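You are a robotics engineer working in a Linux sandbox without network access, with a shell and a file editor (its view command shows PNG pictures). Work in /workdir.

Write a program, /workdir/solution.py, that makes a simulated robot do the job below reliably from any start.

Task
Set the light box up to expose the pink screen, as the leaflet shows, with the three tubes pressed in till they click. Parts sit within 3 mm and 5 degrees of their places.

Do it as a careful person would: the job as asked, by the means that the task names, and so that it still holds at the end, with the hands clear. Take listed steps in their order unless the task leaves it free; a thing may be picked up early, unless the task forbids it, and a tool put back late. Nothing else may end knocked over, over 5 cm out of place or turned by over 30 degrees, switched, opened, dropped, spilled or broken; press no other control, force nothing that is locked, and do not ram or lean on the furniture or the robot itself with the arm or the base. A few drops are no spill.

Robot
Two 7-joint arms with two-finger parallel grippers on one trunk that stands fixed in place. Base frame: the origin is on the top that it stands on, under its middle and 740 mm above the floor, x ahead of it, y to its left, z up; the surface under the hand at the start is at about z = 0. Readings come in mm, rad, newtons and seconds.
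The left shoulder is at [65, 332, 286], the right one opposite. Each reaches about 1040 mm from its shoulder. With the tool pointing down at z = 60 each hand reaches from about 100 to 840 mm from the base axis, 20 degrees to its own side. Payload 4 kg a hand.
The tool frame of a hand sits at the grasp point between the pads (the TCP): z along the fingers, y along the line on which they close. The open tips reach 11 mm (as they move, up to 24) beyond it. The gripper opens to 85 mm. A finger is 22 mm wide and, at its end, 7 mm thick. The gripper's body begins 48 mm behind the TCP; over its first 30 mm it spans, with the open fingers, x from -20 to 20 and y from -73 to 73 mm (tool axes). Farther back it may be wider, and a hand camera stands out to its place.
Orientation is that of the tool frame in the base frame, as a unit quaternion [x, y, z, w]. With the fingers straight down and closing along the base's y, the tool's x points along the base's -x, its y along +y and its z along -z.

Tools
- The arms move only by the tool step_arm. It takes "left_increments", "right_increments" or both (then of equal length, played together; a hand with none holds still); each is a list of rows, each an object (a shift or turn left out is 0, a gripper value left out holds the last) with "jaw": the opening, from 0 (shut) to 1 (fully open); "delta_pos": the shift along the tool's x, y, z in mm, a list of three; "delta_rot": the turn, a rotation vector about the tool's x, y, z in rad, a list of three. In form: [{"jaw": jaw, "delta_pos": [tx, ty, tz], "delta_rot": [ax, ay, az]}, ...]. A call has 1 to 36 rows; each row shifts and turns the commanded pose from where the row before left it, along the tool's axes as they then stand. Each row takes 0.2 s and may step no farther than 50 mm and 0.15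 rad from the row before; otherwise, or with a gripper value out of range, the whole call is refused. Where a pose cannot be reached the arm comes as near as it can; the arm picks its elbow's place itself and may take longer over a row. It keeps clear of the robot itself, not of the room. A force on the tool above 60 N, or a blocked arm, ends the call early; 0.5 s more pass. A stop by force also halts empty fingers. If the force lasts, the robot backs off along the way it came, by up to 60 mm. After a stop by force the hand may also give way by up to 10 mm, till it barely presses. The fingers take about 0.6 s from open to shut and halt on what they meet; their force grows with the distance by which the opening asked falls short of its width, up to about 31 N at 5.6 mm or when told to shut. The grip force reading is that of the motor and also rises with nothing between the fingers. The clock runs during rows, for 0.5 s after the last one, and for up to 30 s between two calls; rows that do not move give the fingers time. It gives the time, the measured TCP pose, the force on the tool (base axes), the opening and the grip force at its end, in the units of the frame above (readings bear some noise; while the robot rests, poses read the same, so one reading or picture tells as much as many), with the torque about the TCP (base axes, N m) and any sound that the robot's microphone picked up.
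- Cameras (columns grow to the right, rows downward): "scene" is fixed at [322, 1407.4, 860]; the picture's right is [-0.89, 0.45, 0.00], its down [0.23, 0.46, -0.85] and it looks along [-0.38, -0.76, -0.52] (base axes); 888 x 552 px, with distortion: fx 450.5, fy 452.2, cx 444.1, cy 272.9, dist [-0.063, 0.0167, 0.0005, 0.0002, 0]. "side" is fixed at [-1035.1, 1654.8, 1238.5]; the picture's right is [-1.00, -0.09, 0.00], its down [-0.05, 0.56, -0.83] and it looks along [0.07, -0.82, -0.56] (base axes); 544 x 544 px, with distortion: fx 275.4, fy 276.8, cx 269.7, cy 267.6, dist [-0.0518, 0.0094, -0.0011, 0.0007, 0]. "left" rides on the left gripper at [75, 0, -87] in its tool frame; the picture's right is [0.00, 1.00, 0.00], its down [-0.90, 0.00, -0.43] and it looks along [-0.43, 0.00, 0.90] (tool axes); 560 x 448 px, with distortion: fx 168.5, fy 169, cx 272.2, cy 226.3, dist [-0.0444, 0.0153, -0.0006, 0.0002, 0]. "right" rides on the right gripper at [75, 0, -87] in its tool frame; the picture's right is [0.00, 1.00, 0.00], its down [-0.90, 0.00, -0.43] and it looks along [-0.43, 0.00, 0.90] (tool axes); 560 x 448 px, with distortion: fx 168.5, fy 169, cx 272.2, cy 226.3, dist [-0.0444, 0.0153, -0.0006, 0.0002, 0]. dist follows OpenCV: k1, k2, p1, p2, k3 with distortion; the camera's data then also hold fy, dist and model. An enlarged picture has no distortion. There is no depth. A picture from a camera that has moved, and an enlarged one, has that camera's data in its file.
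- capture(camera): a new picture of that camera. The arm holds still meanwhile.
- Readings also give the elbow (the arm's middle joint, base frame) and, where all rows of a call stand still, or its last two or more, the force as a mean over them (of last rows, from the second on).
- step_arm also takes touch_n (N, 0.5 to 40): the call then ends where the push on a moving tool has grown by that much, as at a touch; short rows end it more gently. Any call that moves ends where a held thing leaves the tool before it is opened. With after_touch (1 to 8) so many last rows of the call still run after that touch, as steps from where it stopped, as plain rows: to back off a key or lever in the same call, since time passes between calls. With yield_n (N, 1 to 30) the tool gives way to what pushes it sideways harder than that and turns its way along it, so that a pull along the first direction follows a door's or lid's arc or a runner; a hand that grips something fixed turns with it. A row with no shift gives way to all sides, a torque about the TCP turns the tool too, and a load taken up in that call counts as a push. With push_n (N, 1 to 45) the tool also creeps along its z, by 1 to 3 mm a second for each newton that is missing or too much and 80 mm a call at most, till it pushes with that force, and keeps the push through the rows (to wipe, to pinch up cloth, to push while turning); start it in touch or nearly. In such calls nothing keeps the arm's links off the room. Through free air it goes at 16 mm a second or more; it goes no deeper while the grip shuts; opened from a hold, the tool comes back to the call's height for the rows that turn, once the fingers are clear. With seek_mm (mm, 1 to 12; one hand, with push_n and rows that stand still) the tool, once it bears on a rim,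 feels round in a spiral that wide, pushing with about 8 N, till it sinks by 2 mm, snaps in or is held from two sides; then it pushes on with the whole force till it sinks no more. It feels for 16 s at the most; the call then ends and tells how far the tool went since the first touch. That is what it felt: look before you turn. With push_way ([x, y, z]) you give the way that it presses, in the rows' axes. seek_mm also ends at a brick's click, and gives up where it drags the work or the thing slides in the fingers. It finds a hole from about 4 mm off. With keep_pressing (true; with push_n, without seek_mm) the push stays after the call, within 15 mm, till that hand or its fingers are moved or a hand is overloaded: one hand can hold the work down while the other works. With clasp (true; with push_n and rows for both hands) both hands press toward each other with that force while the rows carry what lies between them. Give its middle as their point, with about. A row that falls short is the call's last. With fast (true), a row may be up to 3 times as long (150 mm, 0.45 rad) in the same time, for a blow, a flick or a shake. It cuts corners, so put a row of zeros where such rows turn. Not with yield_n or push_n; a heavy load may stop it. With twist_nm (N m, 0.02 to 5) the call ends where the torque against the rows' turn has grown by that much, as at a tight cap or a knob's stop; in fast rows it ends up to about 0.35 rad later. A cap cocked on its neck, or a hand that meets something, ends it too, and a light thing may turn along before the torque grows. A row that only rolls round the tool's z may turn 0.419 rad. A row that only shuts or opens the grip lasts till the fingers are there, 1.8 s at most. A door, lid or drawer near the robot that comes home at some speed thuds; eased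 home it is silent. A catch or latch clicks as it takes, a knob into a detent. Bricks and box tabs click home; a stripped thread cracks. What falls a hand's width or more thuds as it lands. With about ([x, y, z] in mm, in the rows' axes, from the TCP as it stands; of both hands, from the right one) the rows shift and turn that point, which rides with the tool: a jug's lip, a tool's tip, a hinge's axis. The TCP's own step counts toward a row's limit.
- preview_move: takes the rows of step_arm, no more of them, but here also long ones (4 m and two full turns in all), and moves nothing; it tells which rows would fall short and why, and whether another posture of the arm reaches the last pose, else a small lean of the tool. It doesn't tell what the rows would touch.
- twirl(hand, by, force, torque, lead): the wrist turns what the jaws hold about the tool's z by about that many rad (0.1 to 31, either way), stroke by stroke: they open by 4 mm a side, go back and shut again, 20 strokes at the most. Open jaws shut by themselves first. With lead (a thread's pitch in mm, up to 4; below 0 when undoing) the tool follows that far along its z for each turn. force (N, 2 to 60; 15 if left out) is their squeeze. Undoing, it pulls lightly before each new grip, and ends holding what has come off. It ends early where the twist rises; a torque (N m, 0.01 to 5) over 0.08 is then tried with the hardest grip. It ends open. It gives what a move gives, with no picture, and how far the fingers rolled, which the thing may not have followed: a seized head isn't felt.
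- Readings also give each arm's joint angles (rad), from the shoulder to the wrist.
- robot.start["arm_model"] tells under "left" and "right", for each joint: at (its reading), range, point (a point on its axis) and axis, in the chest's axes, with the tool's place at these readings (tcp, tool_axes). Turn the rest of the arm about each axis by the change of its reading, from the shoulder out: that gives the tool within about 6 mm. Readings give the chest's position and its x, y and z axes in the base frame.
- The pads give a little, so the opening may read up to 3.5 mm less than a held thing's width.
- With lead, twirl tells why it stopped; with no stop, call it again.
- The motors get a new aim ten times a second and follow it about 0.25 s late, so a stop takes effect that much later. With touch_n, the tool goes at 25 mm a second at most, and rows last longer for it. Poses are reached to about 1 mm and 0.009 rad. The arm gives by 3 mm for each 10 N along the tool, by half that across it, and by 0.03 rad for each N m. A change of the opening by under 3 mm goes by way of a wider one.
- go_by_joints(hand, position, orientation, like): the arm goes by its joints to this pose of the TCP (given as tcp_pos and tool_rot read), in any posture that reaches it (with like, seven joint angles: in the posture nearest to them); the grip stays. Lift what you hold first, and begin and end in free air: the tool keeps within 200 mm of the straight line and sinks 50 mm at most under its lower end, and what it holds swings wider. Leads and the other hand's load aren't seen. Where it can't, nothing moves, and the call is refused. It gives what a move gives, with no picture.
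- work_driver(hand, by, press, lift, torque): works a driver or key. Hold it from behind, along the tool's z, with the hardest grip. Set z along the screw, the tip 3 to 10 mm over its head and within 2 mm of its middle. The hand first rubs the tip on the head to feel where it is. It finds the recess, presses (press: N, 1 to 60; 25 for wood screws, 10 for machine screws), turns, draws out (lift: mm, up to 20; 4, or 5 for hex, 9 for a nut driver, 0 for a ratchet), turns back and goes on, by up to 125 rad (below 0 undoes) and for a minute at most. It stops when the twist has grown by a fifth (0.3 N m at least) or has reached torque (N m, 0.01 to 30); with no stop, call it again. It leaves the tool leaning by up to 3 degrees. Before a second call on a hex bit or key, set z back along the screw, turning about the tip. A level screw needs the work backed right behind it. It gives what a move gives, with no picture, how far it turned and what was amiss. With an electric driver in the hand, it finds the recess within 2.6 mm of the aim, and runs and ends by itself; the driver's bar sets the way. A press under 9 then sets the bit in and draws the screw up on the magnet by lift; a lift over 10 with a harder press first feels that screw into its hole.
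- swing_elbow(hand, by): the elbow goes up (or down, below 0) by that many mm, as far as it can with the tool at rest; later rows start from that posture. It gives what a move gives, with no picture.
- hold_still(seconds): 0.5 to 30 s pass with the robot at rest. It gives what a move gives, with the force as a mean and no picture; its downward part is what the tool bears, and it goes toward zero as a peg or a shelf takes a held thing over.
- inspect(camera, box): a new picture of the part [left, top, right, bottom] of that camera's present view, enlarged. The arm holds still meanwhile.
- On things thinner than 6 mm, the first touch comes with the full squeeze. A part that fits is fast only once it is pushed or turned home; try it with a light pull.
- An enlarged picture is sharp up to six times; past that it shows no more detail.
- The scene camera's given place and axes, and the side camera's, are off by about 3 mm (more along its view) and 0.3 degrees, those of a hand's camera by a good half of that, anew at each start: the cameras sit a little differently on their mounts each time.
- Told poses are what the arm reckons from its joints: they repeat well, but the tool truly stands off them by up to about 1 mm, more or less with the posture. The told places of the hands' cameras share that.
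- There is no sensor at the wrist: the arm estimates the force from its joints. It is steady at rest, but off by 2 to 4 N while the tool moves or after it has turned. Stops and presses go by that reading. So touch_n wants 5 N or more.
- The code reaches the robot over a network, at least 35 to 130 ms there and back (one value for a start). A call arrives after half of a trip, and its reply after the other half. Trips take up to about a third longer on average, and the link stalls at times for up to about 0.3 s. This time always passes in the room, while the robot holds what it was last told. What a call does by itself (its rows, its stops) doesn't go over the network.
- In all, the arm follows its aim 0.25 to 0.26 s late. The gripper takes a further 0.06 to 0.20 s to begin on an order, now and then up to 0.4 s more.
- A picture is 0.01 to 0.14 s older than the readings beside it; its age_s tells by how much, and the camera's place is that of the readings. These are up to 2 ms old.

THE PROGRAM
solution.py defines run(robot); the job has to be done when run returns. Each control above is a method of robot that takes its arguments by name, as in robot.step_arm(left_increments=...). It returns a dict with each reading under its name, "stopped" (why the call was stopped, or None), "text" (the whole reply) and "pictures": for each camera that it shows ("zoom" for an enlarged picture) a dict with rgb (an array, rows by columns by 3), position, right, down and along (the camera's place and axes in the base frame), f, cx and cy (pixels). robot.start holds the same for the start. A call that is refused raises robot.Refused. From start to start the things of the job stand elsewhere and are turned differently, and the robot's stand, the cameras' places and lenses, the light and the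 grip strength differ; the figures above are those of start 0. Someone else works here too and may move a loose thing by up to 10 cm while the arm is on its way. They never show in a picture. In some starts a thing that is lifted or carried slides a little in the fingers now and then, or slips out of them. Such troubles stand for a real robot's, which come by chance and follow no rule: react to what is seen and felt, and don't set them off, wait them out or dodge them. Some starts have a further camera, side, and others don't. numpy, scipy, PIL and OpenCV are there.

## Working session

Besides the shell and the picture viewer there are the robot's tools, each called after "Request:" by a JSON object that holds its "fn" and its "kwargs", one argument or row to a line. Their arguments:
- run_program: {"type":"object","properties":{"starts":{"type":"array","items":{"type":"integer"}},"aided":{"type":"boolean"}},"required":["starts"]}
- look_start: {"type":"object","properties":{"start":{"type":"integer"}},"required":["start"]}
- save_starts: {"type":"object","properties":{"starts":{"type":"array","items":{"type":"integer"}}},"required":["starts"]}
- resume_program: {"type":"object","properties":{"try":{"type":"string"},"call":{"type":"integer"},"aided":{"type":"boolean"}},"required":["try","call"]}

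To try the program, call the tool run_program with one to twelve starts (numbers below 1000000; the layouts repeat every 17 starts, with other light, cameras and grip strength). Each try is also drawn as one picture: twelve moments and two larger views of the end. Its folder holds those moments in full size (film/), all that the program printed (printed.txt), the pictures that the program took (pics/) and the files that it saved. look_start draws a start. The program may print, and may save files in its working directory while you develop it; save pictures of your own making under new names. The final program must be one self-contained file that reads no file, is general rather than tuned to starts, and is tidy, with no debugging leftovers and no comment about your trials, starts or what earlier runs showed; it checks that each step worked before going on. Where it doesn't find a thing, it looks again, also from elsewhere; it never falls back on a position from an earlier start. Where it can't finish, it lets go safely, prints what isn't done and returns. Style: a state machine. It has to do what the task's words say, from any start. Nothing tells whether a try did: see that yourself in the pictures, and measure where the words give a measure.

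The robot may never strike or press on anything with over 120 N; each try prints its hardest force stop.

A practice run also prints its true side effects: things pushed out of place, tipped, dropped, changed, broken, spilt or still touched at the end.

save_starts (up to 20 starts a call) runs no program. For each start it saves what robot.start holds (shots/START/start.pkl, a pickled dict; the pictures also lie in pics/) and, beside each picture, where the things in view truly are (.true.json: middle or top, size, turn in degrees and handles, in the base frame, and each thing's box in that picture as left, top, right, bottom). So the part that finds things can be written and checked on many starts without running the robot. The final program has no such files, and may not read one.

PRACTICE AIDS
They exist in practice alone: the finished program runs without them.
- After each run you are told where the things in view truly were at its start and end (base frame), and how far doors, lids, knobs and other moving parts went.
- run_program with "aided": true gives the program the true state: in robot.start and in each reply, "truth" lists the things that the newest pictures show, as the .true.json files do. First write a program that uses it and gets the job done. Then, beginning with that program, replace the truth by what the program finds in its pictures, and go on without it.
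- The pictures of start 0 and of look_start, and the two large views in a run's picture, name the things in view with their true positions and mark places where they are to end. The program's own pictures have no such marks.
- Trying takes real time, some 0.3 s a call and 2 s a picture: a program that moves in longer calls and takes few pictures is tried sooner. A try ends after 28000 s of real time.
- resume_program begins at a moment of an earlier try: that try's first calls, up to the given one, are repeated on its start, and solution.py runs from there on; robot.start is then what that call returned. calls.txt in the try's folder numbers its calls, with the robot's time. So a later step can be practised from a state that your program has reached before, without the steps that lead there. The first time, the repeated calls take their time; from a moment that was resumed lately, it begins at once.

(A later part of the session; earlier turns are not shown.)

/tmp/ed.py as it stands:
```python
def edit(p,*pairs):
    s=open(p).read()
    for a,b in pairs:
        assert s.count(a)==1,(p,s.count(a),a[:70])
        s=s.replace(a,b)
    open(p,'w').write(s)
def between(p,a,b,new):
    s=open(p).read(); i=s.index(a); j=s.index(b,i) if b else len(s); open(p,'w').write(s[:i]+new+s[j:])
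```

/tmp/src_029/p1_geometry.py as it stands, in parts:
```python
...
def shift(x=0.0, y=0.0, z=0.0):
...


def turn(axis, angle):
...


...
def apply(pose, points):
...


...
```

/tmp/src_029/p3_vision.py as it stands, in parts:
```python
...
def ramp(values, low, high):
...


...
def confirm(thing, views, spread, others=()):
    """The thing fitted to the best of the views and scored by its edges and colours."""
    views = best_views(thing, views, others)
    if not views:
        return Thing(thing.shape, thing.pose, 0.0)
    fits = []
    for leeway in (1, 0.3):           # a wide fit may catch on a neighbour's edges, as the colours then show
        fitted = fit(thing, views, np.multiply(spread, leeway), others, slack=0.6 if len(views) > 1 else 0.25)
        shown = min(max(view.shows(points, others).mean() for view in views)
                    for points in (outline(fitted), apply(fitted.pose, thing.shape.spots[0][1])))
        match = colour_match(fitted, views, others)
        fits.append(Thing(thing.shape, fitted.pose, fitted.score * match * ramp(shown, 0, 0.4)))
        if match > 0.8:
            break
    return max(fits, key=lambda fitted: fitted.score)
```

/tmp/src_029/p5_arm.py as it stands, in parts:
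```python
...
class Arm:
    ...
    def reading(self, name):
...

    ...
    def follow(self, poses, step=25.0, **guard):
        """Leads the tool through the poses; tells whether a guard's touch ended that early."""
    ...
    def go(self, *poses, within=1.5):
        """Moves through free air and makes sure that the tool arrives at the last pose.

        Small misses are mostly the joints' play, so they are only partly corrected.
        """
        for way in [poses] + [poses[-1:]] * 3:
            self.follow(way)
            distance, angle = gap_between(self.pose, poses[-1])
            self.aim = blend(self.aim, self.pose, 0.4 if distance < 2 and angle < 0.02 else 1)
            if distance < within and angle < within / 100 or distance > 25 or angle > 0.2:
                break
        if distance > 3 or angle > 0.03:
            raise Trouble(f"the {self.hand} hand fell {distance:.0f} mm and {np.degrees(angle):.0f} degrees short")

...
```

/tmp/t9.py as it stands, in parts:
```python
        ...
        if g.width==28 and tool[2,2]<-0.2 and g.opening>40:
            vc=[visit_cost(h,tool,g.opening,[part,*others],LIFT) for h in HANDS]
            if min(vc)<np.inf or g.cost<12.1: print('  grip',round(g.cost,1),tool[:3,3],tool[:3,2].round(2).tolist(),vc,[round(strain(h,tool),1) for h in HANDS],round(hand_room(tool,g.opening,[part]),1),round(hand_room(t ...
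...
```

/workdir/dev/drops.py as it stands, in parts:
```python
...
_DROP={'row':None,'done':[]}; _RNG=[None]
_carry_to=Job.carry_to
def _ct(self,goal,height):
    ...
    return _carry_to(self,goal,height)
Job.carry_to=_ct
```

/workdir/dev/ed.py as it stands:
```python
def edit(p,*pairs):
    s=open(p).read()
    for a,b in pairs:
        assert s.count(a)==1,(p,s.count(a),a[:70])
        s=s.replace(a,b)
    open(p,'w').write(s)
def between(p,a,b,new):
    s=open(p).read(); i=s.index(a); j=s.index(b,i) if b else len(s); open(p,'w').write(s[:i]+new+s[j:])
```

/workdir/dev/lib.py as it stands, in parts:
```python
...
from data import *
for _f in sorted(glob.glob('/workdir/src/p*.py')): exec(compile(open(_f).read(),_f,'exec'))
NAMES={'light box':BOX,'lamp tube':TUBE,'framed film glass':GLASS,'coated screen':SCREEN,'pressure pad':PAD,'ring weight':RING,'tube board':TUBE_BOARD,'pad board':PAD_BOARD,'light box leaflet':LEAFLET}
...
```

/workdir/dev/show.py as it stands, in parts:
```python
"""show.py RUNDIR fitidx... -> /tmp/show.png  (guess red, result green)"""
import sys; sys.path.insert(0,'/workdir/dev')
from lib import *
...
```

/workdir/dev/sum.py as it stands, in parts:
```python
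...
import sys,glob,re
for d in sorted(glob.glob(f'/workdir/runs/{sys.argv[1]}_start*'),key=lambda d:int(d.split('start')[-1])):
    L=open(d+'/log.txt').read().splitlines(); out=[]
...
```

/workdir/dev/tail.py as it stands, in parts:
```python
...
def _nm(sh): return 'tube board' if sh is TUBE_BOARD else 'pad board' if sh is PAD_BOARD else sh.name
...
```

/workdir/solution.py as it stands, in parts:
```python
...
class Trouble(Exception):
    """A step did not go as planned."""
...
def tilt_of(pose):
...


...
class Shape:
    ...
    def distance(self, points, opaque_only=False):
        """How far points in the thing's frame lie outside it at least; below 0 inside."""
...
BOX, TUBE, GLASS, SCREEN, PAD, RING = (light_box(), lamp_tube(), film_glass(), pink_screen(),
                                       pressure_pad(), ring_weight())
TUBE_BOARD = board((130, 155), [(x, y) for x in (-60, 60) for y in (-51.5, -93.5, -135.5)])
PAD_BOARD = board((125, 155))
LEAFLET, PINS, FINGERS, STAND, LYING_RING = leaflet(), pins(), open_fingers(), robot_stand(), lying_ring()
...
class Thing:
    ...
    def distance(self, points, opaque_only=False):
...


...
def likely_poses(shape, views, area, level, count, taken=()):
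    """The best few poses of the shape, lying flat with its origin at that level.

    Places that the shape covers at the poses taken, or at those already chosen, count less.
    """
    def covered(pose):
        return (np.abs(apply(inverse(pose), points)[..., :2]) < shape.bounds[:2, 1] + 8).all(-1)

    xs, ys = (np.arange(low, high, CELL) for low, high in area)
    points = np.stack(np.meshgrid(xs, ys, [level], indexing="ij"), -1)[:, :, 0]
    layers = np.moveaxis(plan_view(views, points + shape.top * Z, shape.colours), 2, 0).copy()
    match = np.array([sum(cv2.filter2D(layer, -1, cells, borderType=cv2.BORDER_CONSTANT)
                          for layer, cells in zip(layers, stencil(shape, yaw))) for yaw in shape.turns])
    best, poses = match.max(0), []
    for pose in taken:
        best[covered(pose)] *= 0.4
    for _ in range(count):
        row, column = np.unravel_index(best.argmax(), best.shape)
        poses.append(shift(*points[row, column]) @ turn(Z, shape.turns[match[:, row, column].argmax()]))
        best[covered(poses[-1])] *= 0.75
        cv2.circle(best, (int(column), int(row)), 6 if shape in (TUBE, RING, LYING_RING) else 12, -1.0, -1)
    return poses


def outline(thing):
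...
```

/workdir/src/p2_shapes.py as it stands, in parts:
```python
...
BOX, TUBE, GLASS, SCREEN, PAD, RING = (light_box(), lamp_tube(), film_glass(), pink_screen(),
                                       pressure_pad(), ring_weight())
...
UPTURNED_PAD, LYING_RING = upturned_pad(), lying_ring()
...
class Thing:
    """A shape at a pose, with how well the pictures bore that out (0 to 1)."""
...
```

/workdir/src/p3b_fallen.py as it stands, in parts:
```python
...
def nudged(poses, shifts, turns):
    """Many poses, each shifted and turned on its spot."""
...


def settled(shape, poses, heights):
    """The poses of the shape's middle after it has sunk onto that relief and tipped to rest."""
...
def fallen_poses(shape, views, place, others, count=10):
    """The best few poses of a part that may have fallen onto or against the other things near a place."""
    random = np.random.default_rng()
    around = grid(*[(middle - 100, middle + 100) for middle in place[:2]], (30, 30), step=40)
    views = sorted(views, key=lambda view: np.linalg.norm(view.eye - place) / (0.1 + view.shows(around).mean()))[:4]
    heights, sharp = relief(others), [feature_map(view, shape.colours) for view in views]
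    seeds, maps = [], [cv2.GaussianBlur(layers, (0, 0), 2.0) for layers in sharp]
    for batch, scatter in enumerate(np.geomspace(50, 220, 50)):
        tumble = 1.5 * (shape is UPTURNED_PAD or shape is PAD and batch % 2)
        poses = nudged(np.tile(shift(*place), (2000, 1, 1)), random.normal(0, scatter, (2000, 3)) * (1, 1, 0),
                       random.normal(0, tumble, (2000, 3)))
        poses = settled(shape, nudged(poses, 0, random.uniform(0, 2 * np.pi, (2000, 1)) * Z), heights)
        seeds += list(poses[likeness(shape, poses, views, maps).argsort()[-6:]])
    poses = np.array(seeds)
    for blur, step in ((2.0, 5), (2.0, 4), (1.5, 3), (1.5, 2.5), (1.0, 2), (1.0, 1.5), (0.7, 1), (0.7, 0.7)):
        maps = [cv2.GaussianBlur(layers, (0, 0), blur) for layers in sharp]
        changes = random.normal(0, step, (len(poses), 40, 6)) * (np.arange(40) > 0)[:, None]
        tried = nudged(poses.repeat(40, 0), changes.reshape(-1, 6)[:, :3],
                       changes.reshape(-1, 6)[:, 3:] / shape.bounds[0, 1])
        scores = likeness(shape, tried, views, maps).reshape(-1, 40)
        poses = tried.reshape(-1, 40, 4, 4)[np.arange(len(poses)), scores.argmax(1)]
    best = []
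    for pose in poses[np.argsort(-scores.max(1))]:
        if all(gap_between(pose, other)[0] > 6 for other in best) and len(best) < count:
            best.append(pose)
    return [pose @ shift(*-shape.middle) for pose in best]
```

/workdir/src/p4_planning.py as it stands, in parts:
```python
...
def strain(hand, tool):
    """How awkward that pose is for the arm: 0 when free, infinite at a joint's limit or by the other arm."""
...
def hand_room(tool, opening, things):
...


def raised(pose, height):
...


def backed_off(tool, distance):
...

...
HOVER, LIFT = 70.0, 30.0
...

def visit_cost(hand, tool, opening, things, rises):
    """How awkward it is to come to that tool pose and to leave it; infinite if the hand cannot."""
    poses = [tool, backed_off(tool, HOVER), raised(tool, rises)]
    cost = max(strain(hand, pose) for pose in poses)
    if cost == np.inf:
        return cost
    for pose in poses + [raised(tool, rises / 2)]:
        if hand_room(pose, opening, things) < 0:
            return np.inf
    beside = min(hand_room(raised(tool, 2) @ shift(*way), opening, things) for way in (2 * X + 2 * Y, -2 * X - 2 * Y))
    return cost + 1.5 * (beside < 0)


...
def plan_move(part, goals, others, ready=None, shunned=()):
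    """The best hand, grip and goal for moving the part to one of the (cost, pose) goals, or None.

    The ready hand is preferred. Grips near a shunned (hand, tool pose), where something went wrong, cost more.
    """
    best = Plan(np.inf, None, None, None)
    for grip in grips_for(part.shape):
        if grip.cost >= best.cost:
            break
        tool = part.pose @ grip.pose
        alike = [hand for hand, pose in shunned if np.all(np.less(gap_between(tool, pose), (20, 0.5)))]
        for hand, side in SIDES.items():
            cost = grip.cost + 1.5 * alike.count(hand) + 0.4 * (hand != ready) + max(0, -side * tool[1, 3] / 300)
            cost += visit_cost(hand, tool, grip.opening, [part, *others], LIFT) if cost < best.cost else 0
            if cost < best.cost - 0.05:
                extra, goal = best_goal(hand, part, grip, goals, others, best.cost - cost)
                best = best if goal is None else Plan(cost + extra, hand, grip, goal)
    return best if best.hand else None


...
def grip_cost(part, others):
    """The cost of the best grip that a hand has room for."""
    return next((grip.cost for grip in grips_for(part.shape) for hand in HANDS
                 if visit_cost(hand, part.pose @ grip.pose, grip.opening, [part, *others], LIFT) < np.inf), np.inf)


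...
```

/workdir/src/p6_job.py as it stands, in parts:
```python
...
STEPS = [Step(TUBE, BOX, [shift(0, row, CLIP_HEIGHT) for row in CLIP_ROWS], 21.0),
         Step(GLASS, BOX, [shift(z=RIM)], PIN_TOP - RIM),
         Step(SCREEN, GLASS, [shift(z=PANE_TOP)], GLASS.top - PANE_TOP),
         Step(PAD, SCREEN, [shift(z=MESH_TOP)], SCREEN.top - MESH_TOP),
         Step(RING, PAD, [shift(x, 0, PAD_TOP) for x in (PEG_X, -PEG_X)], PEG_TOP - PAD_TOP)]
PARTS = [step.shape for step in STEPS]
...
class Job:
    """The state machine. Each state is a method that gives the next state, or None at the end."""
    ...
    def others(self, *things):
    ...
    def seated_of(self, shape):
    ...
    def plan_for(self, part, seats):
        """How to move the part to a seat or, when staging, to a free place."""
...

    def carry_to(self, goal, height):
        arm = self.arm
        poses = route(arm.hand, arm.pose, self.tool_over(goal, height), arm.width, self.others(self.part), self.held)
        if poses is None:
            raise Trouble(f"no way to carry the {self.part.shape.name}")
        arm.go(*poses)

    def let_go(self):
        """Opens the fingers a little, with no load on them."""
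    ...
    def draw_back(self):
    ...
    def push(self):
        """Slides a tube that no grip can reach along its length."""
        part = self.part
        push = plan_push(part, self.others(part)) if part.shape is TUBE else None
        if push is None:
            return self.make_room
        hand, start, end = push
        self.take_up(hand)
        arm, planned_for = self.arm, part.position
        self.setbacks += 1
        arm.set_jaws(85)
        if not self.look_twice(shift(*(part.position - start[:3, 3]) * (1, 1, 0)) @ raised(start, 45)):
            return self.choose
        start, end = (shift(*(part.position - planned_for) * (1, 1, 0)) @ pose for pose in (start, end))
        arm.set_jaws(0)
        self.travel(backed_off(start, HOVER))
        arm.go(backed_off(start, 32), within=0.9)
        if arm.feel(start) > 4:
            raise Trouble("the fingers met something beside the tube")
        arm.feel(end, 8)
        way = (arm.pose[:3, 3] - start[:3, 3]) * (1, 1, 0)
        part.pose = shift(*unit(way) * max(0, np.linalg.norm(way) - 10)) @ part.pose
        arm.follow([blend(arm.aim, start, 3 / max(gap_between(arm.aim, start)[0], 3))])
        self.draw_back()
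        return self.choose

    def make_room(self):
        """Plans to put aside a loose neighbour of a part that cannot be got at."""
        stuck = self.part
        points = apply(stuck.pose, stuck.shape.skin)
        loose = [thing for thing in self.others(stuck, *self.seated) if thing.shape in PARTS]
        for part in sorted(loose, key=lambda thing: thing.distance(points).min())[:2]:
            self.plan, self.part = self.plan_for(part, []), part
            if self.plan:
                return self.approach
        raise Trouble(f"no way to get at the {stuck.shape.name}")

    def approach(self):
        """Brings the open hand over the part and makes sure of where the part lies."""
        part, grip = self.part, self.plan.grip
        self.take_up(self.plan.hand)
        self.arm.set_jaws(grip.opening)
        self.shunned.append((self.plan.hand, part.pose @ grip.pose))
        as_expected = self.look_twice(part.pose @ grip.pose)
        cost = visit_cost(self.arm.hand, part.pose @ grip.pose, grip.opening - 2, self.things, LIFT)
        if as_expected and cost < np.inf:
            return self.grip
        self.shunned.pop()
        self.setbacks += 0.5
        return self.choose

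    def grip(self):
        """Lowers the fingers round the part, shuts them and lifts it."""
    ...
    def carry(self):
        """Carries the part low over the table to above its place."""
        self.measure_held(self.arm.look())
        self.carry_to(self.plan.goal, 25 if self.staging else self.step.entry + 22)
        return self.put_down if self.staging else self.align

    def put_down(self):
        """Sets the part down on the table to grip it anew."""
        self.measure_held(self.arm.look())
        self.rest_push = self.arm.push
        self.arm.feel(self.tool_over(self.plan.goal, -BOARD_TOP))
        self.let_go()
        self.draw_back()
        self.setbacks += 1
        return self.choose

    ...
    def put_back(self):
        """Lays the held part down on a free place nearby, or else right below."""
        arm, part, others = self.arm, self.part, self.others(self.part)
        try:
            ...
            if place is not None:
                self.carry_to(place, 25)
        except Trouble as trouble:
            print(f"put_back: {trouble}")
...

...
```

```bash
cd /workdir && cat > /tmp/e2.py <<'E'
import sys; sys.path.insert(0,'/workdir/dev')
from ed import *
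edit('/workdir/src/p4_planning.py',
('''def visit_cost(hand, tool, opening, things, rises):
    """How awkward it is to come to that tool pose and to leave it; infinite if the hand cannot."""
    poses = [tool, backed_off(tool, HOVER), raised(tool, rises)]
    cost = max(strain(hand, pose) for pose in poses)
    if cost == np.inf:
        return cost
    for pose in poses + [raised(tool, rises / 2)]:
        if hand_room(pose, opening, things) < 0:
            return np.inf
    beside = min(hand_room(raised(tool, 2) @ shift(*way), opening, things) for way in (2 * X + 2 * Y, -2 * X - 2 * Y))
    return cost + 1.5 * (beside < 0)
''','''def visit_cost(hand, tool, opening, things, rises, lifted=()):
    """How awkward it is to come to that tool pose and to rise from it; infinite if the hand cannot.

    What is lifted is only in the way while the hand comes.
    """
    coming, leaving = [tool, backed_off(tool, HOVER)], [raised(tool, rises), raised(tool, rises / 2)]
    cost, all_things = max(strain(hand, pose) for pose in coming + leaving[:1]), [*lifted, *things]
    if (cost == np.inf or any(hand_room(pose, opening, all_things) < 0 for pose in coming)
            or any(hand_room(pose, opening, things) < 0 for pose in leaving)):
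        return np.inf
    beside = [raised(tool, 2) @ shift(step, step) for step in (2, -2)]
    return cost + 1.5 * any(hand_room(pose, opening, all_things) < 0 for pose in beside)
'''),
('''visit_cost(hand, tool, grip.opening, [part, *others], LIFT)''','''visit_cost(hand, tool, grip.opening, others, LIFT, [part])'''),
('''visit_cost(hand, part.pose @ grip.pose, grip.opening, [part, *others], LIFT)''','''visit_cost(hand, part.pose @ grip.pose, grip.opening, others, LIFT, [part])'''))
edit('/workdir/src/p6_job.py',
('''grip.opening - 2, self.things, LIFT)''','''grip.opening - 2, self.others(part), LIFT, [part])'''))
edit('/workdir/src/p3b_fallen.py',
('''        tumble = 1.5 * (shape is UPTURNED_PAD or shape is PAD and batch % 2)
        poses = nudged(np.tile(shift(*place), (2000, 1, 1)), random.normal(0, scatter, (2000, 3)) * (1, 1, 0),
                       random.normal(0, tumble, (2000, 3)))
''','''        tumble = 0.7 * (shape is UPTURNED_PAD or shape is PAD and batch % 2)
        poses = nudged(np.tile(start, (2000, 1, 1)), random.normal(0, scatter, (2000, 3)) * (1, 1, 0),
                       random.normal(0, tumble, (2000, 3)))
'''),
('''    seeds, maps = [], [cv2''','''    start = shift(*place) @ turn(X, np.pi * (shape is UPTURNED_PAD))
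    seeds, maps = [], [cv2'''))
E
python /tmp/e2.py; sed -i 's/visit_cost(h,tool,g.opening,\[part,\*others\],LIFT)/visit_cost(h,tool,g.opening,others,LIFT,[part])/' /tmp/t9.py; python /tmp/t9.py | cut -c1-170
```

```text
029_6 from truth pad [184.3 134.5  51.7] yaw 73.6 tilt 137.7 sc 0.70 true [187.1 133.4  53. ]
    pad [186.4 135.8  54. ] yaw -104.0 tilt 141.8 sc 1.00 -> pad [183.9 136.1  50.8] yaw -104.7 tilt 138.6 sc 0.69
    pad [177.  136.6  42.3] yaw 78.0 tilt 39.2 sc 1.00 -> pad [173.2 137.5  37.6] yaw 74.3 tilt 34.2 sc 0.12
    pad [190.8 133.2  58.8] yaw -105.3 tilt 139.4 sc 1.00 -> pad [184.5 134.4  51.9] yaw -106.5 tilt 137.9 sc 0.70
    pad [180.4 137.1  46.3] yaw 81.7 tilt 141.3 sc 1.00 -> pad [183.3 136.3  50.4] yaw 76.3 tilt 139.6 sc 0.73
    pad [202.6 135.4  68.8] yaw -91.4 tilt 130.9 sc 1.00 -> pad [189.9 136.8  57.6] yaw -98.8 tilt 137.3 sc 0.56
    pad [188.9 135.6  54.9] yaw -102.1 tilt 54.7 sc 1.00 -> pad [172.6 137.9  41.5] yaw -102.1 tilt 54.2 sc 0.09
  grip 12.0 [144.1 145.7  78. ] [0.68, -0.19, -0.71] [inf, np.float64(1.0803145952648583)] [inf, np.float64(0.5)] 5.9 29.0
  grip 12.0 [144.1 145.7  78. ] [0.68, -0.19, -0.71] [inf, np.float64(1.0803145952648594)] [inf, np.float64(0.5)] 5.9 4.0
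  grip 13.0 [137.2 121.7  78. ] [0.68, -0.19, -0.71] [inf, np.float64(0.3751542234517137)] [inf, np.float64(0.1)] 5.9 10.4
  grip 13.0 [137.2 121.7  78. ] [0.68, -0.19, -0.71] [inf, np.float64(0.37515422345171423)] [inf, np.float64(0.1)] 5.9 28.1
  grip 13.6 [144.1 145.8  78. ] [0.73, 0.15, -0.66] [np.float64(1.6499461018482702), np.float64(0.2435363668216008)] [np.float64(1.6), np.float64(0.2)] 5.7 28.5
  grip 14.6 [151.  169.8  78. ] [0.73, 0.15, -0.66] [inf, np.float64(0.5465986834188294)] [inf, np.float64(0.5)] 5.7 20.3
  grip 14.6 [151.  169.8  78. ] [0.73, 0.15, -0.66] [inf, np.float64(0.5465986834188308)] [inf, np.float64(0.5)] 5.7 20.7
  grip 16.0 [130.3  97.6  78. ] [0.68, -0.19, -0.71] [inf, np.float64(0.13103823465687758)] [inf, np.float64(0.1)] 5.9 25.5
  grip 17.6 [157.9 193.9  78. ] [0.73, 0.15, -0.66] [inf, np.float64(1.3039005960268906)] [inf, np.float64(1.2)] 5.7 38.3
029_13 from truth pad [ 371.7 -193.8   52.6] yaw 178.5 tilt 124.8 sc 0.66 true [ 372.  -194.5   55. ]
    pad [ 372.1 -194.3   55.4] yaw 177.6 tilt 126.3 sc 1.00 -> pad [ 371.7 -193.8   52.6] yaw 178.5 tilt 124.8 sc 0.66
    pad [ 371.  -200.8   52.5] yaw 177.3 tilt 139.7 sc 1.00 -> pad [ 370.2 -202.3   49.2] yaw 178.4 tilt 137.9 sc 0.56
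    pad [ 370.4 -202.1   50. ] yaw -0.0 tilt 40.8 sc 1.00 -> pad [ 370.7 -208.    40. ] yaw -1.2 tilt 44.1 sc 0.12
    pad [ 368.2 -193.8   63. ] yaw -176.3 tilt 146.3 sc 1.00 -> pad [ 372.2 -193.5   64.1] yaw 178.7 tilt 158.1 sc 0.47
    pad [ 370.4 -195.6   92.1] yaw 179.8 tilt 162.4 sc 1.00 -> pad [ 371.8 -193.2   97.5] yaw 179.0 tilt 162.0 sc 0.45
    pad [ 371.5 -198.3   70.2] yaw -0.6 tilt 153.3 sc 1.00 -> pad [ 372.3 -193.1   65.3] yaw -1.6 tilt 159.4 sc 0.49
  grip 12.0 [ 370.6 -234.8   86.6] [0.02, 0.59, -0.81] [inf, np.float64(0.03477798943534489)] [inf, np.float64(0.0)] 5.9 42.3
  grip 12.0 [ 370.6 -234.8   86.6] [0.02, 0.59, -0.81] [inf, np.float64(0.034777989435344894)] [inf, np.float64(0.0)] 5.9 42.3
  grip 13.0 [ 345.6 -233.9   86.6] [0.02, 0.59, -0.81] [inf, np.float64(0.38417771129554884)] [inf, np.float64(0.4)] 5.9 41.7
  grip 13.0 [ 345.6 -233.9   86.6] [0.02, 0.59, -0.81] [inf, np.float64(0.38417771129555195)] [inf, np.float64(0.4)] 5.9 41.7
  grip 13.0 [ 395.5 -235.6   86.6] [0.02, 0.59, -0.81] [inf, np.float64(0.0)] [inf, np.float64(0.0)] 5.9 42.3
  grip 13.0 [ 395.5 -235.6   86.6] [0.02, 0.59, -0.81] [inf, np.float64(0.0)] [inf, np.float64(0.0)] 5.9 42.3
  grip 13.6 [ 370.4 -234.8   86.6] [-0.32, 0.56, -0.76] [inf, np.float64(0.0)] [inf, np.float64(0.0)] 5.7 40.3
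  grip 13.6 [ 370.4 -234.8   86.6] [-0.32, 0.56, -0.76] [inf, np.float64(0.2404538534322547)] [inf, np.float64(0.1)] 5.7 40.3
  grip 14.6 [ 345.5 -233.9   86.6] [-0.32, 0.56, -0.76] [inf, np.float64(0.0)] [inf, np.float64(0.0)] 5.7 40.3
  grip 14.6 [ 345.5 -233.9   86.6] [-0.32, 0.56, -0.76] [inf, np.float64(0.16683359206409845)] [inf, np.float64(0.0)] 5.7 40.3
  grip 14.6 [ 395.4 -235.6   86.6] [-0.32, 0.56, -0.76] [inf, np.float64(0.0)] [inf, np.float64(0.0)] 5.7 40.3
  grip 14.6 [ 395.4 -235.6   86.6] [-0.32, 0.56, -0.76] [inf, np.float64(0.3275049222525026)] [inf, np.float64(0.2)] 5.7 40.3
  grip 16.0 [ 320.6 -233.    86.6] [0.02, 0.59, -0.81] [inf, np.float64(1.0987909391298496)] [inf, np.float64(1.1)] 5.9 40.9
  grip 16.0 [ 320.6 -233.    86.6] [0.02, 0.59, -0.81] [inf, np.float64(1.098790939129855)] [inf, np.float64(1.1)] 5.9 40.9
  grip 16.0 [ 420.5 -236.5   86.6] [0.02, 0.59, -0.81] [inf, np.float64(0.0)] [inf, np.float64(0.0)] 5.9 42.3
  grip 16.0 [ 420.5 -236.5   86.6] [0.02, 0.59, -0.81] [inf, np.float64(0.0)] [inf, np.float64(0.0)] 5.9 42.3
  grip 17.6 [ 320.5 -233.    86.6] [-0.32, 0.56, -0.76] [inf, np.float64(0.0)] [inf, np.float64(0.0)] 5.7 40.2
  grip 17.6 [ 320.5 -233.    86.6] [-0.32, 0.56, -0.76] [inf, np.float64(0.10634682130983213)] [inf, np.float64(0.0)] 5.7 40.2
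  grip 17.6 [ 420.6 -236.5   86.6] [0.36, 0.54, -0.76] [inf, np.float64(2.1532689628076622)] [inf, np.float64(2.2)] 5.7 40.3
  grip 17.6 [ 420.4 -236.5   86.6] [-0.32, 0.56, -0.76] [inf, np.float64(0.0)] [inf, np.float64(0.0)] 5.7 39.1
  grip 17.6 [ 420.4 -236.5   86.6] [-0.32, 0.56, -0.76] [inf, np.float64(0.4286729035544781)] [inf, np.float64(0.2)] 5.7 39.1
  grip 17.6 [ 420.6 -236.5   86.6] [0.36, 0.54, -0.76] [inf, np.float64(2.153268962807663)] [inf, np.float64(2.2)] 5.7 40.3
  grip 18.2 [ 370.3 -234.8   86.7] [-0.63, 0.47, -0.62] [inf, np.float64(0.0)] [inf, np.float64(0.0)] 4.3 32.5
  grip 18.2 [ 370.3 -234.8   86.7] [-0.63, 0.47, -0.62] [inf, np.float64(0.7565793925322342)] [inf, np.float64(0.5)] 4.3 32.5
  grip 19.2 [ 345.4 -233.9   86.7] [-0.63, 0.47, -0.62] [inf, np.float64(0.0)] [inf, np.float64(0.0)] 4.3 40.7
  grip 19.2 [ 345.4 -233.9   86.7] [-0.63, 0.47, -0.62] [inf, np.float64(0.6432389189475097)] [inf, np.float64(0.4)] 4.3 40.7
  grip 19.2 [ 395.3 -235.7   86.7] [-0.63, 0.47, -0.62] [inf, np.float64(0.0)] [inf, np.float64(0.0)] 4.3 20.0
  grip 19.2 [ 395.3 -235.7   86.7] [-0.63, 0.47, -0.62] [inf, np.float64(0.8858832550162538)] [inf, np.float64(0.7)] 4.3 20.0
  grip 22.2 [ 320.4 -233.1   86.7] [-0.63, 0.47, -0.62] [inf, np.float64(0.542704935039637)] [inf, np.float64(0.4)] 4.3 40.2
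  grip 22.2 [ 420.3 -236.6   86.7] [-0.63, 0.47, -0.62] [inf, np.float64(0.04384273173857899)] [inf, np.float64(0.0)] 5.2 18.9
  grip 22.2 [ 420.3 -236.6   86.7] [-0.63, 0.47, -0.62] [inf, np.float64(1.0798168427680437)] [inf, np.float64(0.8)] 5.2 18.9
029_10 from truth pad [217.7  68.8  49.4] yaw 94.4 tilt 131.9 sc 0.63 true [218.   67.7  53. ]
    pad [211.9  68.4  49.6] yaw -84.6 tilt 150.2 sc 1.00 -> pad [212.5  68.6  49.5] yaw -85.1 tilt 144.7 sc 0.66
    pad [204.9  66.9  36.4] yaw 95.5 tilt 18.6 sc 1.00 -> pad [203.   69.3  31.4] yaw 93.9 tilt 21.3 sc 0.14
    pad [214.9  68.8  54.9] yaw -84.5 tilt 147.0 sc 1.00 -> pad [212.5  68.6  49.7] yaw -85.2 tilt 145.0 sc 0.66
    pad [209.6  69.   47.1] yaw -84.4 tilt 35.5 sc 1.00 -> pad [200.9  67.7  38.9] yaw -85.0 tilt 34.3 sc 0.10
    pad [213.7  68.7  54.6] yaw -86.9 tilt 37.7 sc 1.00 -> pad [214.8  68.1  55.1] yaw -85.2 tilt 28.1 sc 0.09
    pad [212.3  71.4  53. ] yaw 99.6 tilt 35.2 sc 1.00 -> pad [213.5  72.5  54.3] yaw 100.1 tilt 32.3 sc 0.08
  grip 12.0 [173.4  64.6  78. ] [0.71, 0.05, -0.71] [inf, inf] [np.float64(0.4), np.float64(0.1)] 5.9 -21.5
  grip 12.0 [173.4  64.6  78. ] [0.71, 0.05, -0.71] [inf, inf] [np.float64(0.4), np.float64(0.1)] 5.9 -21.5
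  grip 13.0 [171.6  89.5  78. ] [0.71, 0.05, -0.71] [np.float64(1.1089260750520242), np.float64(0.14480483232959662)] [np.float64(1.1), np.float64(0.0)] 5.9 3.5
  grip 13.6 [173.4  64.4  78. ] [0.69, -0.29, -0.66] [inf, np.float64(0.05841525547197996)] [inf, np.float64(0.1)] 5.7 11.8
  grip 14.6 [171.6  89.4  78. ] [0.69, -0.29, -0.66] [inf, np.float64(0.5719224860486926)] [inf, np.float64(0.5)] 5.7 12.0
  grip 14.6 [171.6  89.4  78. ] [0.69, -0.29, -0.66] [inf, np.float64(0.37972658151086447)] [inf, np.float64(0.4)] 5.7 12.0
  grip 14.6 [175.1  39.5  78. ] [0.69, -0.29, -0.66] [inf, np.float64(0.06667808241714866)] [inf, np.float64(0.0)] 5.7 4.6
  grip 16.0 [169.9 114.4  78. ] [0.71, 0.05, -0.71] [np.float64(2.1006028614959287), np.float64(0.12590654120399808)] [np.float64(2.1), np.float64(0.0)] 5.9 13.8
  grip 17.6 [169.9 114.3  78. ] [0.69, -0.29, -0.66] [inf, np.float64(1.295211319349386)] [inf, np.float64(1.2)] 5.7 15.2
  grip 17.6 [169.9 114.3  78. ] [0.69, -0.29, -0.66] [inf, np.float64(0.9938772358734129)] [inf, np.float64(1.0)] 5.7 15.2
```

```bash
cd /workdir && cat > /tmp/e3.py <<'E'
import sys; sys.path.insert(0,'/workdir/dev')
from ed import *
edit('/workdir/src/p3b_fallen.py',
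('''    return [pose @ shift(*-shape.middle) for pose in best]
''','''    return [pose @ shift(*-shape.middle) for pose in [*best, *settled(shape, np.array(best[:3]), heights)]]
'''))
edit('/workdir/src/p3_vision.py',
('''        fits.append(Thing(thing.shape, fitted.pose, fitted.score * match * ramp(shown, 0, 0.4)))
''','''        above_table = ramp(apply(fitted.pose, thing.shape.skin)[:, 2].min(), -20, -6)
        fits.append(Thing(thing.shape, fitted.pose, fitted.score * match * ramp(shown, 0, 0.4) * above_table))
'''))
E
python /tmp/e3.py; python /tmp/t8.py
```

```text
029_6 32s ['pad [184.  135.9  56.2] yaw 75.7 tilt 139.5 sc 0.73'] [175.1 137.9  45.5] true (164, 140, 29, 74, 135)
    approach 6s True ('right', np.float64(14.8), array([139. , 147.9,  77.5]), [0.73, -0.2, -0.65], array([ 380. , -103.3,   36.8]), np.float64(34.0), [0.58, -0.58, -0.56])
029_13 32s ['pad [ 371.7 -193.8   54.1] yaw 178.5 tilt 124.9 sc 0.67'] [ 371.4 -205.3   46.1] true (371, -222, 35, 178, 126)
    approach 1s True ('right', np.float64(12.4), array([ 370.6, -233.4,   86.5]), [0.02, 0.57, -0.82], array([ 380. , -274.3,   36.8]), np.float64(34.0), [0.0, 0.83, -0.56])
029_10 27s ['pad [213.5  68.6  57.9] yaw -85.3 tilt 142.9 sc 0.61'] [205.1  67.8  46.7] true (194, 66, 29, 94, 135)
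    approach 1s True ('right', np.float64(14.6), array([165.9,  64.8,  76.5]), [0.78, -0.29, -0.56], array([ 320. , -102.4,   36.8]), np.float64(34.0), [-0.34, 0.78, -0.53])
```

```bash
cd /workdir && cat > /tmp/e4.py <<'E'
import sys; sys.path.insert(0,'/workdir/dev')
from ed import *
edit('/workdir/src/p5_arm.py',
('''            self.follow(way)
            distance, angle''','''            self.follow(way)
            if np.linalg.norm(self.reading("contact_force")) > 14:
                self.aim = self.pose
                raise Trouble(f"the {self.hand} hand has run against something")
            distance, angle'''))
edit('/workdir/src/p6_job.py',
('''    def carry_to(self, goal, height):
        arm = self.arm
''','''    def way_to(self, goal, height):
        """The poses that carry the held part to that height over goal."""
        arm = self.arm
'''),
('''        arm.go(*poses)

    def let_go''','''        return poses

    def let_go'''),
('''        self.carry_to(self.plan.goal, 25 if self.staging else self.step.entry + 22)
''','''        self.arm.go(*self.way_to(self.plan.goal, 25 if self.staging else self.step.entry + 22))
'''),
('''                self.carry_to(place, 25)
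''','''                arm.follow(self.way_to(place, 25), touch_n=12)
'''),
('''        """Sets the part down on the table to grip it anew."""
''','''        """Sets the part down on the table to grip it anew; one that is left to tip over is sought again."""
'''),
('''        self.draw_back()
        self.setbacks += 1
        return self.choose
''','''        self.draw_back()
        self.setbacks += 1
        return self.choose if tilt_of(self.plan.goal) < 0.1 else self.survey
'''),
('''        points = apply(stuck.pose, stuck.shape.skin)
        loose = [thing for thing in self.others(stuck, *self.seated) if thing.shape in PARTS]
        for part in sorted(loose, key=lambda thing: thing.distance(points).min())[:2]:
            self.plan, self.part = self.plan_for(part, []), part
            if self.plan:
''','''        points = apply(stuck.pose, stuck.shape.skin)
        gaps = {thing: thing.distance(points).min() for thing in self.others(stuck, *self.seated) if thing.shape in PARTS}
        for part in sorted((thing for thing in gaps if gaps[thing] < 60), key=gaps.get)[:2]:
            self.plan, self.part = self.plan_for(part, []), part
            if self.plan:
'''))
edit('/workdir/dev/drops.py',('_carry_to=Job.carry_to','_carry_to=Job.way_to'),('Job.carry_to=_ct','Job.way_to=_ct'))
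E
python /tmp/e4.py
cat > dev/resume_world.py <<'E'
"""resume_world.py RUN_START N [drops SALT DICT] -> solution.py that begins with the world as known at survey N of that try"""
import sys,pickle,glob,numpy as np
d='/workdir/runs/'+sys.argv[1].replace('_','_start')+'/'
W,step=pickle.load(open(d+f'world{int(sys.argv[2]):02d}.pkl','rb'))
W=[(n,np.round(p,5).tolist(),float(sc),seat) for n,p,sc,seat in W]
s=''.join(open(f).read() for f in sorted(glob.glob('/workdir/src/p*.py')))+open('/workdir/dev/tail.py').read()
s+=f'''
_W={W!r}
_init=Job.__init__
def _i(self,robot):
    _init(self,robot); SH={{_nm(s):s for s in (BOX,TUBE,GLASS,SCREEN,PAD,RING,TUBE_BOARD,PAD_BOARD,LEAFLET,STAND)}}
    self.things=[]
    for n,p,sc,seat in _W:
        t=Thing(SH[n],np.array(p),sc); self.things.append(t)
        if seat is not None: self.seated[t]=seat
    self.step=[s for s in STEPS if s.shape.name=={step!r}][0]
    self.arm=min(self.arms.values(),key=lambda a:a.pose[2,3]); self.arm.clicks=len(self.seated_of(TUBE))
Job.__init__=_i
'''
if len(sys.argv)>3: s+=f'_SALT={sys.argv[4]}; _NDROP={sys.argv[5]}\n'+open('/workdir/dev/drops.py').read()
open('/workdir/solution.py','w').write(s); print(step,[(n,np.round(np.array(p)[:3,3]).tolist(),seat) for n,p,sc,seat in W])
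E
for r in 6 10 13; do echo == $r; t=$(grep -B1 "FORCED DROP pad out=-2" runs/029_start$r/log.txt | head -1); echo $t; grep -n "FORCED DROP pad out=-2" runs/029_start$r/log.txt; awk '/FORCED DROP pad out=-2/{exit} /== survey/{n++} END{print "surveys before",n}' runs/029_start$r/log.txt; done; grep -n "1457\.\|1115\.\|1021\." runs/029_start{6,10,13}/calls.txt | cut -c1-160
```

```text
== 6
1453.8 l step 10 [306.2, 149.5, 157.8] F[0.5, -1.7, -0.8] w31.9 G0 q3=0.0 q7=0.8 e698
765:!! TROUBLE FORCED DROP pad out=-26
surveys before 8
== 10
1111.8 r step 8 [326.2, 102.5, 160.1] F[-1.3, -0.3, 0.3] w31.9 G0 q3=-0.2 q7=0.4 e630
582:!! TROUBLE FORCED DROP pad out=-23
surveys before 6
== 13
1018.0 r step 10 [334.7, -129.8, 178.9] F[1.4, -1.4, 2.7] w31.6 G0 q3=-0.3 q7=-0.4 e693
559:!! TROUBLE FORCED DROP pad out=-27
surveys before 6
runs/029_start6/calls.txt:741:741 1457.1 s step_arm
runs/029_start10/calls.txt:520:520 1021.4 s hold_still
runs/029_start10/calls.txt:521:521 1021.5 s capture
runs/029_start10/calls.txt:564:564 1115.4 s step_arm
runs/029_start10/calls.txt:733:733 1457.2 s hold_still
runs/029_start10/calls.txt:734:734 1457.3 s capture
runs/029_start13/calls.txt:539:539 1021.4 s step_arm
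runs/029_start13/calls.txt:577:577 1115.7 s step_arm
```

```bash
cd /workdir && python - <<'E'
import sys; sys.path.insert(0,'/workdir/dev')
from ed import *
edit('/workdir/dev/resume_world.py',("s=''.join(","""import os
if os.environ.get('LOST'):
    W=[(n,(np.eye(4)+np.outer([*eval(os.environ['LOST']),0],[0,0,0,1])).tolist() if n==step and seat is None else p,max(sc,0.3),seat) for n,p,sc,seat in W]
s=''.join("""))
E
LOST=320,110,100 python dev/resume_world.py 029_10 6
```

```text
pad [('stand', [0.0, 0.0, 0.0], None), ('light box', [359.0, 167.0, -2.0], None), ('tube', [403.0, 166.0, 27.0], 1), ('tube', [359.0, 166.0, 27.0], 0), ('tube', [315.0, 168.0, 29.0], 2), ('film glass', [361.0, 166.0, 51.0], 0), ('screen', [361.0, 166.0, 56.0], 0), ('leaflet', [648.0, 169.0, -0.0], None), ('pad', [320.0, 110.0, 100.0], None), ('ring', [46.0, -189.0, 0.0], None), ('ring', [178.0, 73.0, -0.0], None), ('tube board', [361.0, 454.0, 0.0], None), ('pad board', [367.0, -154.0, -0.0], None)]
```

Request:
{"fn": "resume_program", "kwargs": {
  "try": "029_start10",
  "call": 564,
  "aided": true
}}

```text
start 10: the program ran to its end; ended at 2474 s after 510 calls; force stops 0; side effects: none; picture: runs/030_start10/film.png
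truly, at the start (base frame, mm): framed film glass middle [499.0, 480.0, 17.0], turned -179.0 degrees; coated screen middle [442.0, -161.0, 21.0], turned -95.0 degrees; pressure pad middle [238.0, -86.0, 43.0], turned 19.0 degrees; ring weight middle [182.0, 72.0, 14.0], turned -72.0 degrees; ring weight middle [48.0, -188.0, 14.0], turned 57.0 degrees; lamp tube middle [376.0, 308.0, 8.0], turned 179.0 degrees; lamp tube middle [269.0, 455.0, 23.0], turned -90.0 degrees; lamp tube middle [181.0, 463.0, 13.0], turned -58.0 degrees; blue t-shirt middle [380.0, 782.0, 36.0], its own corners (two of the hem, then the upper outer ends) [[301.0, 782.0, 2.0], [373.0, 793.0, 2.0], [428.0, 690.0, 1.0], [326.0, 865.0, 1.0]], the middle of its top edge [463.0, 769.0, 5.0], 19% lying open; light box middle [361.0, 165.0, 33.0], turned -90.0 degrees; tube board middle [362.0, 455.0, 12.0], turned -90.0 degrees; pad board middle [367.0, -154.0, 5.0], turned -95.0 degrees; light box leaflet middle [648.0, 170.0, 133.0], turned -90.0 degrees; yellow towel middle [618.0, -211.0, 26.0], its own corners [[628.0, -223.0, 3.0], [631.0, -322.0, 28.0], [616.0, -295.0, 52.0], [680.0, -98.0, 10.0]], 21% lying open
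truly, at the end (base frame, mm): framed film glass middle [362.0, 165.0, 60.0], turned -90.0 degrees; coated screen middle [362.0, 166.0, 69.0], turned -90.0 degrees; pressure pad middle [194.0, 66.0, 29.0], turned 94.0 degrees; ring weight middle [182.0, 72.0, 14.0], turned -72.0 degrees; ring weight middle [48.0, -188.0, 14.0], turned 57.0 degrees; lamp tube middle [317.0, 165.0, 30.0], turned -90.0 degrees; lamp tube middle [405.0, 165.0, 30.0], turned 90.0 degrees; lamp tube middle [361.0, 165.0, 30.0], turned 90.0 degrees; white tray middle [98.0, -530.0, 18.0], turned -90.0 degrees; folded green shorts middle [367.0, -520.0, 24.0], turned -89.0 degrees; folded green shorts middle [359.0, -523.0, 8.0], turned -91.0 degrees; tube board middle [362.0, 455.0, 12.0], turned -90.0 degrees
approach: go_by_joints was refused: it found no way there; nothing moved
approach: go_by_joints was refused: it found no way there; nothing moved
approach: go_by_joints was refused: it found no way there; nothing moved
approach: go_by_joints was refused: it found no way there; nothing moved
approach: go_by_joints was refused: it found no way there; nothing moved
approach: go_by_joints was refused: it found no way there; nothing moved
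approach: go_by_joints was refused: it found no way there; nothing moved
approach: go_by_joints was refused: it found no way there; nothing moved
approach: go_by_joints was refused: it found no way there; nothing moved
approach: go_by_joints was refused: it found no way there; nothing moved
approach: go_by_joints was refused: it found no way there; nothing moved
approach: go_by_joints was refused: it found no way there; nothing moved
approach: go_by_joints was refused: it found no way there; nothing moved
approach: go_by_joints was refused: it found no way there; nothing moved
approach: go_by_joints was refused: it found no way there; nothing moved
not done: pad, ring, ring
```

```bash
cd /workdir && grep -v "go_b 0 \[[0-9.]*, [-0-9.]*, 2[89][0-9]" runs/030_start10/log.txt | head -60 | cut -c1-230; sed -n 515,530p runs/029_start1/log.txt | cut -c1-200
```

```text
== survey  cpu 0
  1116.2 l go_b 0 [80.4, 544.7, 339.8] F[4.7, -1.0, 3.3] w85.2 G0 q3=0.1 q7=1.5 e695 
  1117.0 r step 1 [326.5, 101.6, 250.6] F[-0.7, 0.3, 1.4] w31.9 G0 q3=-0.2 q7=0.4 e651 
  1118.8 r step 2J [326.4, 101.6, 250.4] F[-0.8, 0.5, 1.7] w85.2 G0 q3=-0.2 q7=0.4 e651 
  1147.4 r go_b 0 [80.1, -544.5, 339.7] F[-1.6, -1.5, 1.0] w85.2 G0 q3=0.1 q7=1.5 e695 
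   search#0 screen v0-7:  [361.3 165.9  55.7] yaw -90.1 tilt 1.2 sc 0.77
   search#1 leaflet v0-7:  [649.  172.3  -0. ] yaw -89.8 tilt 0.0 sc 0.59
   search#2 pad v0-7: 
   search#3 pad v0-7:  [213.9  68.4  57.3] yaw -85.4 tilt 142.2 sc 0.67
   search#4 ring v0-7:  [  47.3 -187.9   -0.5] yaw 0.0 tilt 0.6 sc 0.76
   search#5 tube board v0-7:  [361.  454.1  -0.2] yaw -90.0 tilt 0.0 sc 0.55 |  [ 366.8 -159.    -0.1] yaw -95.5 tilt 0.0 sc 0.47
   search#6 pad board v0-7:  [ 367.2 -154.3   -0.2] yaw -95.5 tilt 0.0 sc 0.65 |  [361.1 459.6  -0.2] yaw -90.1 tilt 0.0 sc 0.40
   TRUE [([194.0, 66.0, 29.0], 94.0, 135)]
   BELIEF [([193.0, 67.0, 31.0], -85, 142, 0.67)]
== choose  cpu 33
   plan pad [213.9  68.4  57.3] yaw -85.4 tilt 142.2 sc 0.67 right cost 15.0 at [ 8.3 26.7 14. ] lean 90 open 44.0 staging [ 320.  -102.8   36.8]
== approach pad cpu 34
  1208.8 l go_b 0 [80.0, 545.0, 339.9] F[3.2, 0.0, 2.8] w85.2 G0 q3=0.1 q7=1.4 e695 
  1210.3 r step 2J [80.2, -544.6, 339.7] F[-0.2, -1.2, -0.1] w44.3 G0 q3=0.1 q7=1.5 e695 
  1216.5 r go_b 0 [370.1, -199.8, 329.9] F[-0.3, -1.0, 0.1] w44.3 G0 q3=-0.1 q7=-0.4 e705 
!! TROUBLE go_by_joints was refused: it found no way there; nothing moved
== recover pad cpu 34
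  1219.2 r step 4 [370.0, -200.1, 354.6] F[-0.9, -0.8, 0.1] w44.3 G0 q3=-0.1 q7=-0.4 e706 
  1220.2 r step 2 [369.4, -200.3, 399.9] F[-0.6, 0.0, 0.0] w44.3 G0 q3=-0.1 q7=-0.4 e706 
== survey pad cpu 34
  1221.6 r step 2J [369.4, -200.3, 400.0] F[-1.0, -0.3, 0.2] w84.9 G0 q3=-0.1 q7=-0.4 e706 
  1250.2 r go_b 0 [80.7, -544.8, 340.0] F[-0.3, 0.6, 1.7] w84.9 G0 q3=0.1 q7=1.5 e696 
   search#7 screen v8-15:  [361.8 166.   55.3] yaw 89.9 tilt 0.7 sc 0.82
   search#8 leaflet v8-15:  [649.3 172.4   0. ] yaw -89.8 tilt 0.0 sc 0.55
   search#9 pad v8-15:  [213.   68.4  57.3] yaw -85.4 tilt 142.0 sc 0.62
   search#10 ring v8-15:  [  47.5 -189.    -0.4] yaw 0.0 tilt 0.8 sc 0.67
   search#11 tube board v8-15:  [360.4 454.   -0.2] yaw -90.1 tilt 0.0 sc 0.54 |  [ 366.6 -160.2   -0.1] yaw -95.5 tilt 0.0 sc 0.43
   search#12 pad board v8-15:  [ 367.1 -155.6   -0. ] yaw -95.4 tilt 0.0 sc 0.60 |  [360.3 448.1  -0.2] yaw -90.0 tilt 0.0 sc 0.42
   TRUE [([194.0, 66.0, 29.0], 94.0, 135)]
   BELIEF [([192.0, 66.0, 31.0], -85, 142, 0.62)]
== choose pad cpu 41
   plan pad [213.   68.4  57.3] yaw -85.4 tilt 142.0 sc 0.62 right cost 16.1 at [-16.7  26.7  14. ] lean 90 open 44.0 staging [ 320.  -102.8   37. ]
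== approach pad cpu 43
  1292.1 l go_b 0 [80.1, 544.6, 340.0] F[1.2, -1.2, 2.5] w85.2 G0 q3=0.1 q7=1.4 e695 
  1293.5 r step 2J [79.9, -545.0, 339.7] F[1.1, -0.6, 0.9] w44.3 G0 q3=0.1 q7=1.5 e696 
  1299.8 r go_b 0 [370.0, -199.7, 330.2] F[1.0, 0.1, 0.7] w44.3 G0 q3=-0.1 q7=-0.4 e706 
!! TROUBLE go_by_joints was refused: it found no way there; nothing moved
== recover pad cpu 43
  1302.4 r step 4 [370.1, -200.0, 354.8] F[-0.6, -0.8, 0.0] w44.3 G0 q3=-0.1 q7=-0.4 e706 
  1303.4 r step 2 [369.2, -200.2, 400.6] F[-1.1, -0.5, 0.2] w44.3 G0 q3=-0.1 q7=-0.4 e706 
== survey pad cpu 43
  1304.8 r step 2J [369.3, -200.2, 400.1] F[-1.0, 1.1, 0.3] w85.2 G0 q3=-0.1 q7=-0.4 e706 
  1330.7 r go_b 0 [80.2, -545.0, 339.9] F[0.3, -1.2, -0.8] w85.2 G0 q3=0.1 q7=1.5 e696 
   search#13 screen v16-23:  [361.7 165.9  56.4] yaw 89.9 tilt 0.1 sc 0.80
   search#14 leaflet v16-23:  [647.4 169.2   0. ] yaw -89.9 tilt 0.0 sc 0.48
   search#15 pad v16-23:  [215.4  67.8  57.3] yaw -86.9 tilt 141.1 sc 0.70
   search#16 ring v16-23:  [  45.5 -187.8   -0.1] yaw 0.0 tilt 1.7 sc 0.73
   search#17 tube board v16-23:  [361.4 453.9  -0. ] yaw -90.0 tilt 0.0 sc 0.50 |  [ 367.6 -149.3   -0.3] yaw -95.4 tilt 0.0 sc 0.42
   search#18 pad board v16-23:  [ 367.2 -154.1   -0.3] yaw -95.5 tilt 0.0 sc 0.57 |  [361.5 459.2  -0. ] yaw -90.1 tilt 0.0 sc 0.39
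   TRUE [([194.0, 66.0, 29.0], 94.0, 135)]
   BELIEF [([194.0, 67.0, 31.0], -87, 141, 0.7)]
== choose pad cpu 51
   plan pad [215.4  67.8  57.3] yaw -86.9 tilt 141.1 sc 0.70 right cost 16.3 at [-16.7  26.7  14. ] lean 90 open 44.0 staging [ 350.  -133.2   36.7]
== approach pad cpu 56
  1374.8 l go_b 0 [80.2, 544.6, 339.8] F[3.9, -0.1, 3.2] w85.2 G0 q3=0.1 q7=1.5 e695 
   search#165 ring v124-131:  [ 198.5 -316.5    6.7] yaw -0.1 tilt 20.5 sc 0.67 |  [ 313.1 -337.     7.6] yaw -0.0 tilt 23.4 sc 0.49
   search#166 tube board v124-131:  [354.2 367.   -0.2] yaw -88.5 tilt 0.0 sc 0.59 |  [ 354.6 -211.5   -0.2] yaw -87.0 tilt 0.0 sc 0.38
   search#167 pad board v124-131:  [ 354.4 -207.2   -0.1] yaw -86.9 tilt 0.0 sc 0.51 |  [354.3 360.8  -0.3] yaw -88.5 tilt 0.0 sc 0.43
   TRUE [([238.0, -51.0, 81.0], -120.0, 40)]
   BELIEF [([239.0, -51.0, 80.0], -120, 40, 0.53)]
== choose pad cpu 211
   plan pad [260.6 -49.8  53.9] yaw -120.0 tilt 39.7 sc 0.53 left cost 0.8 at [38.  -0.  36.3] lean 0 open 31.4  [361.5  64.   57.6]
== approach pad cpu 211
  994.9 r go_b 0 [80.2, -544.8, 339.9] F[-0.4, 0.0, 1.1] w85.2 G0 q3=0.1 q7=1.5 e695 
  996.3 l step 2J [79.9, 544.9, 339.8] F[-2.1, -2.8, 3.1] w31.6 G0 q3=0.1 q7=1.5 e695 
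  1002.6 l go_b 0 [369.9, 200.0, 329.7] F[-2.2, -3.2, 3.3] w31.6 G0 q3=-0.1 q7=-0.4 e706 
!! TROUBLE go_by_joints was refused: it found no way there; nothing moved
== recover pad cpu 211
  1005.2 l step 4 [369.7, 199.8, 354.3] F[-3.9, -2.5, 0.9] w31.6 G0 q3=-0.1 q7=-0.4 e706 
  1006.2 l step 2 [369.5, 200.0, 399.9] F[-2.4, -2.5, 1.4] w31.6 G0 q3=-0.1 q7=-0.4 e706 
== survey pad cpu 211
```

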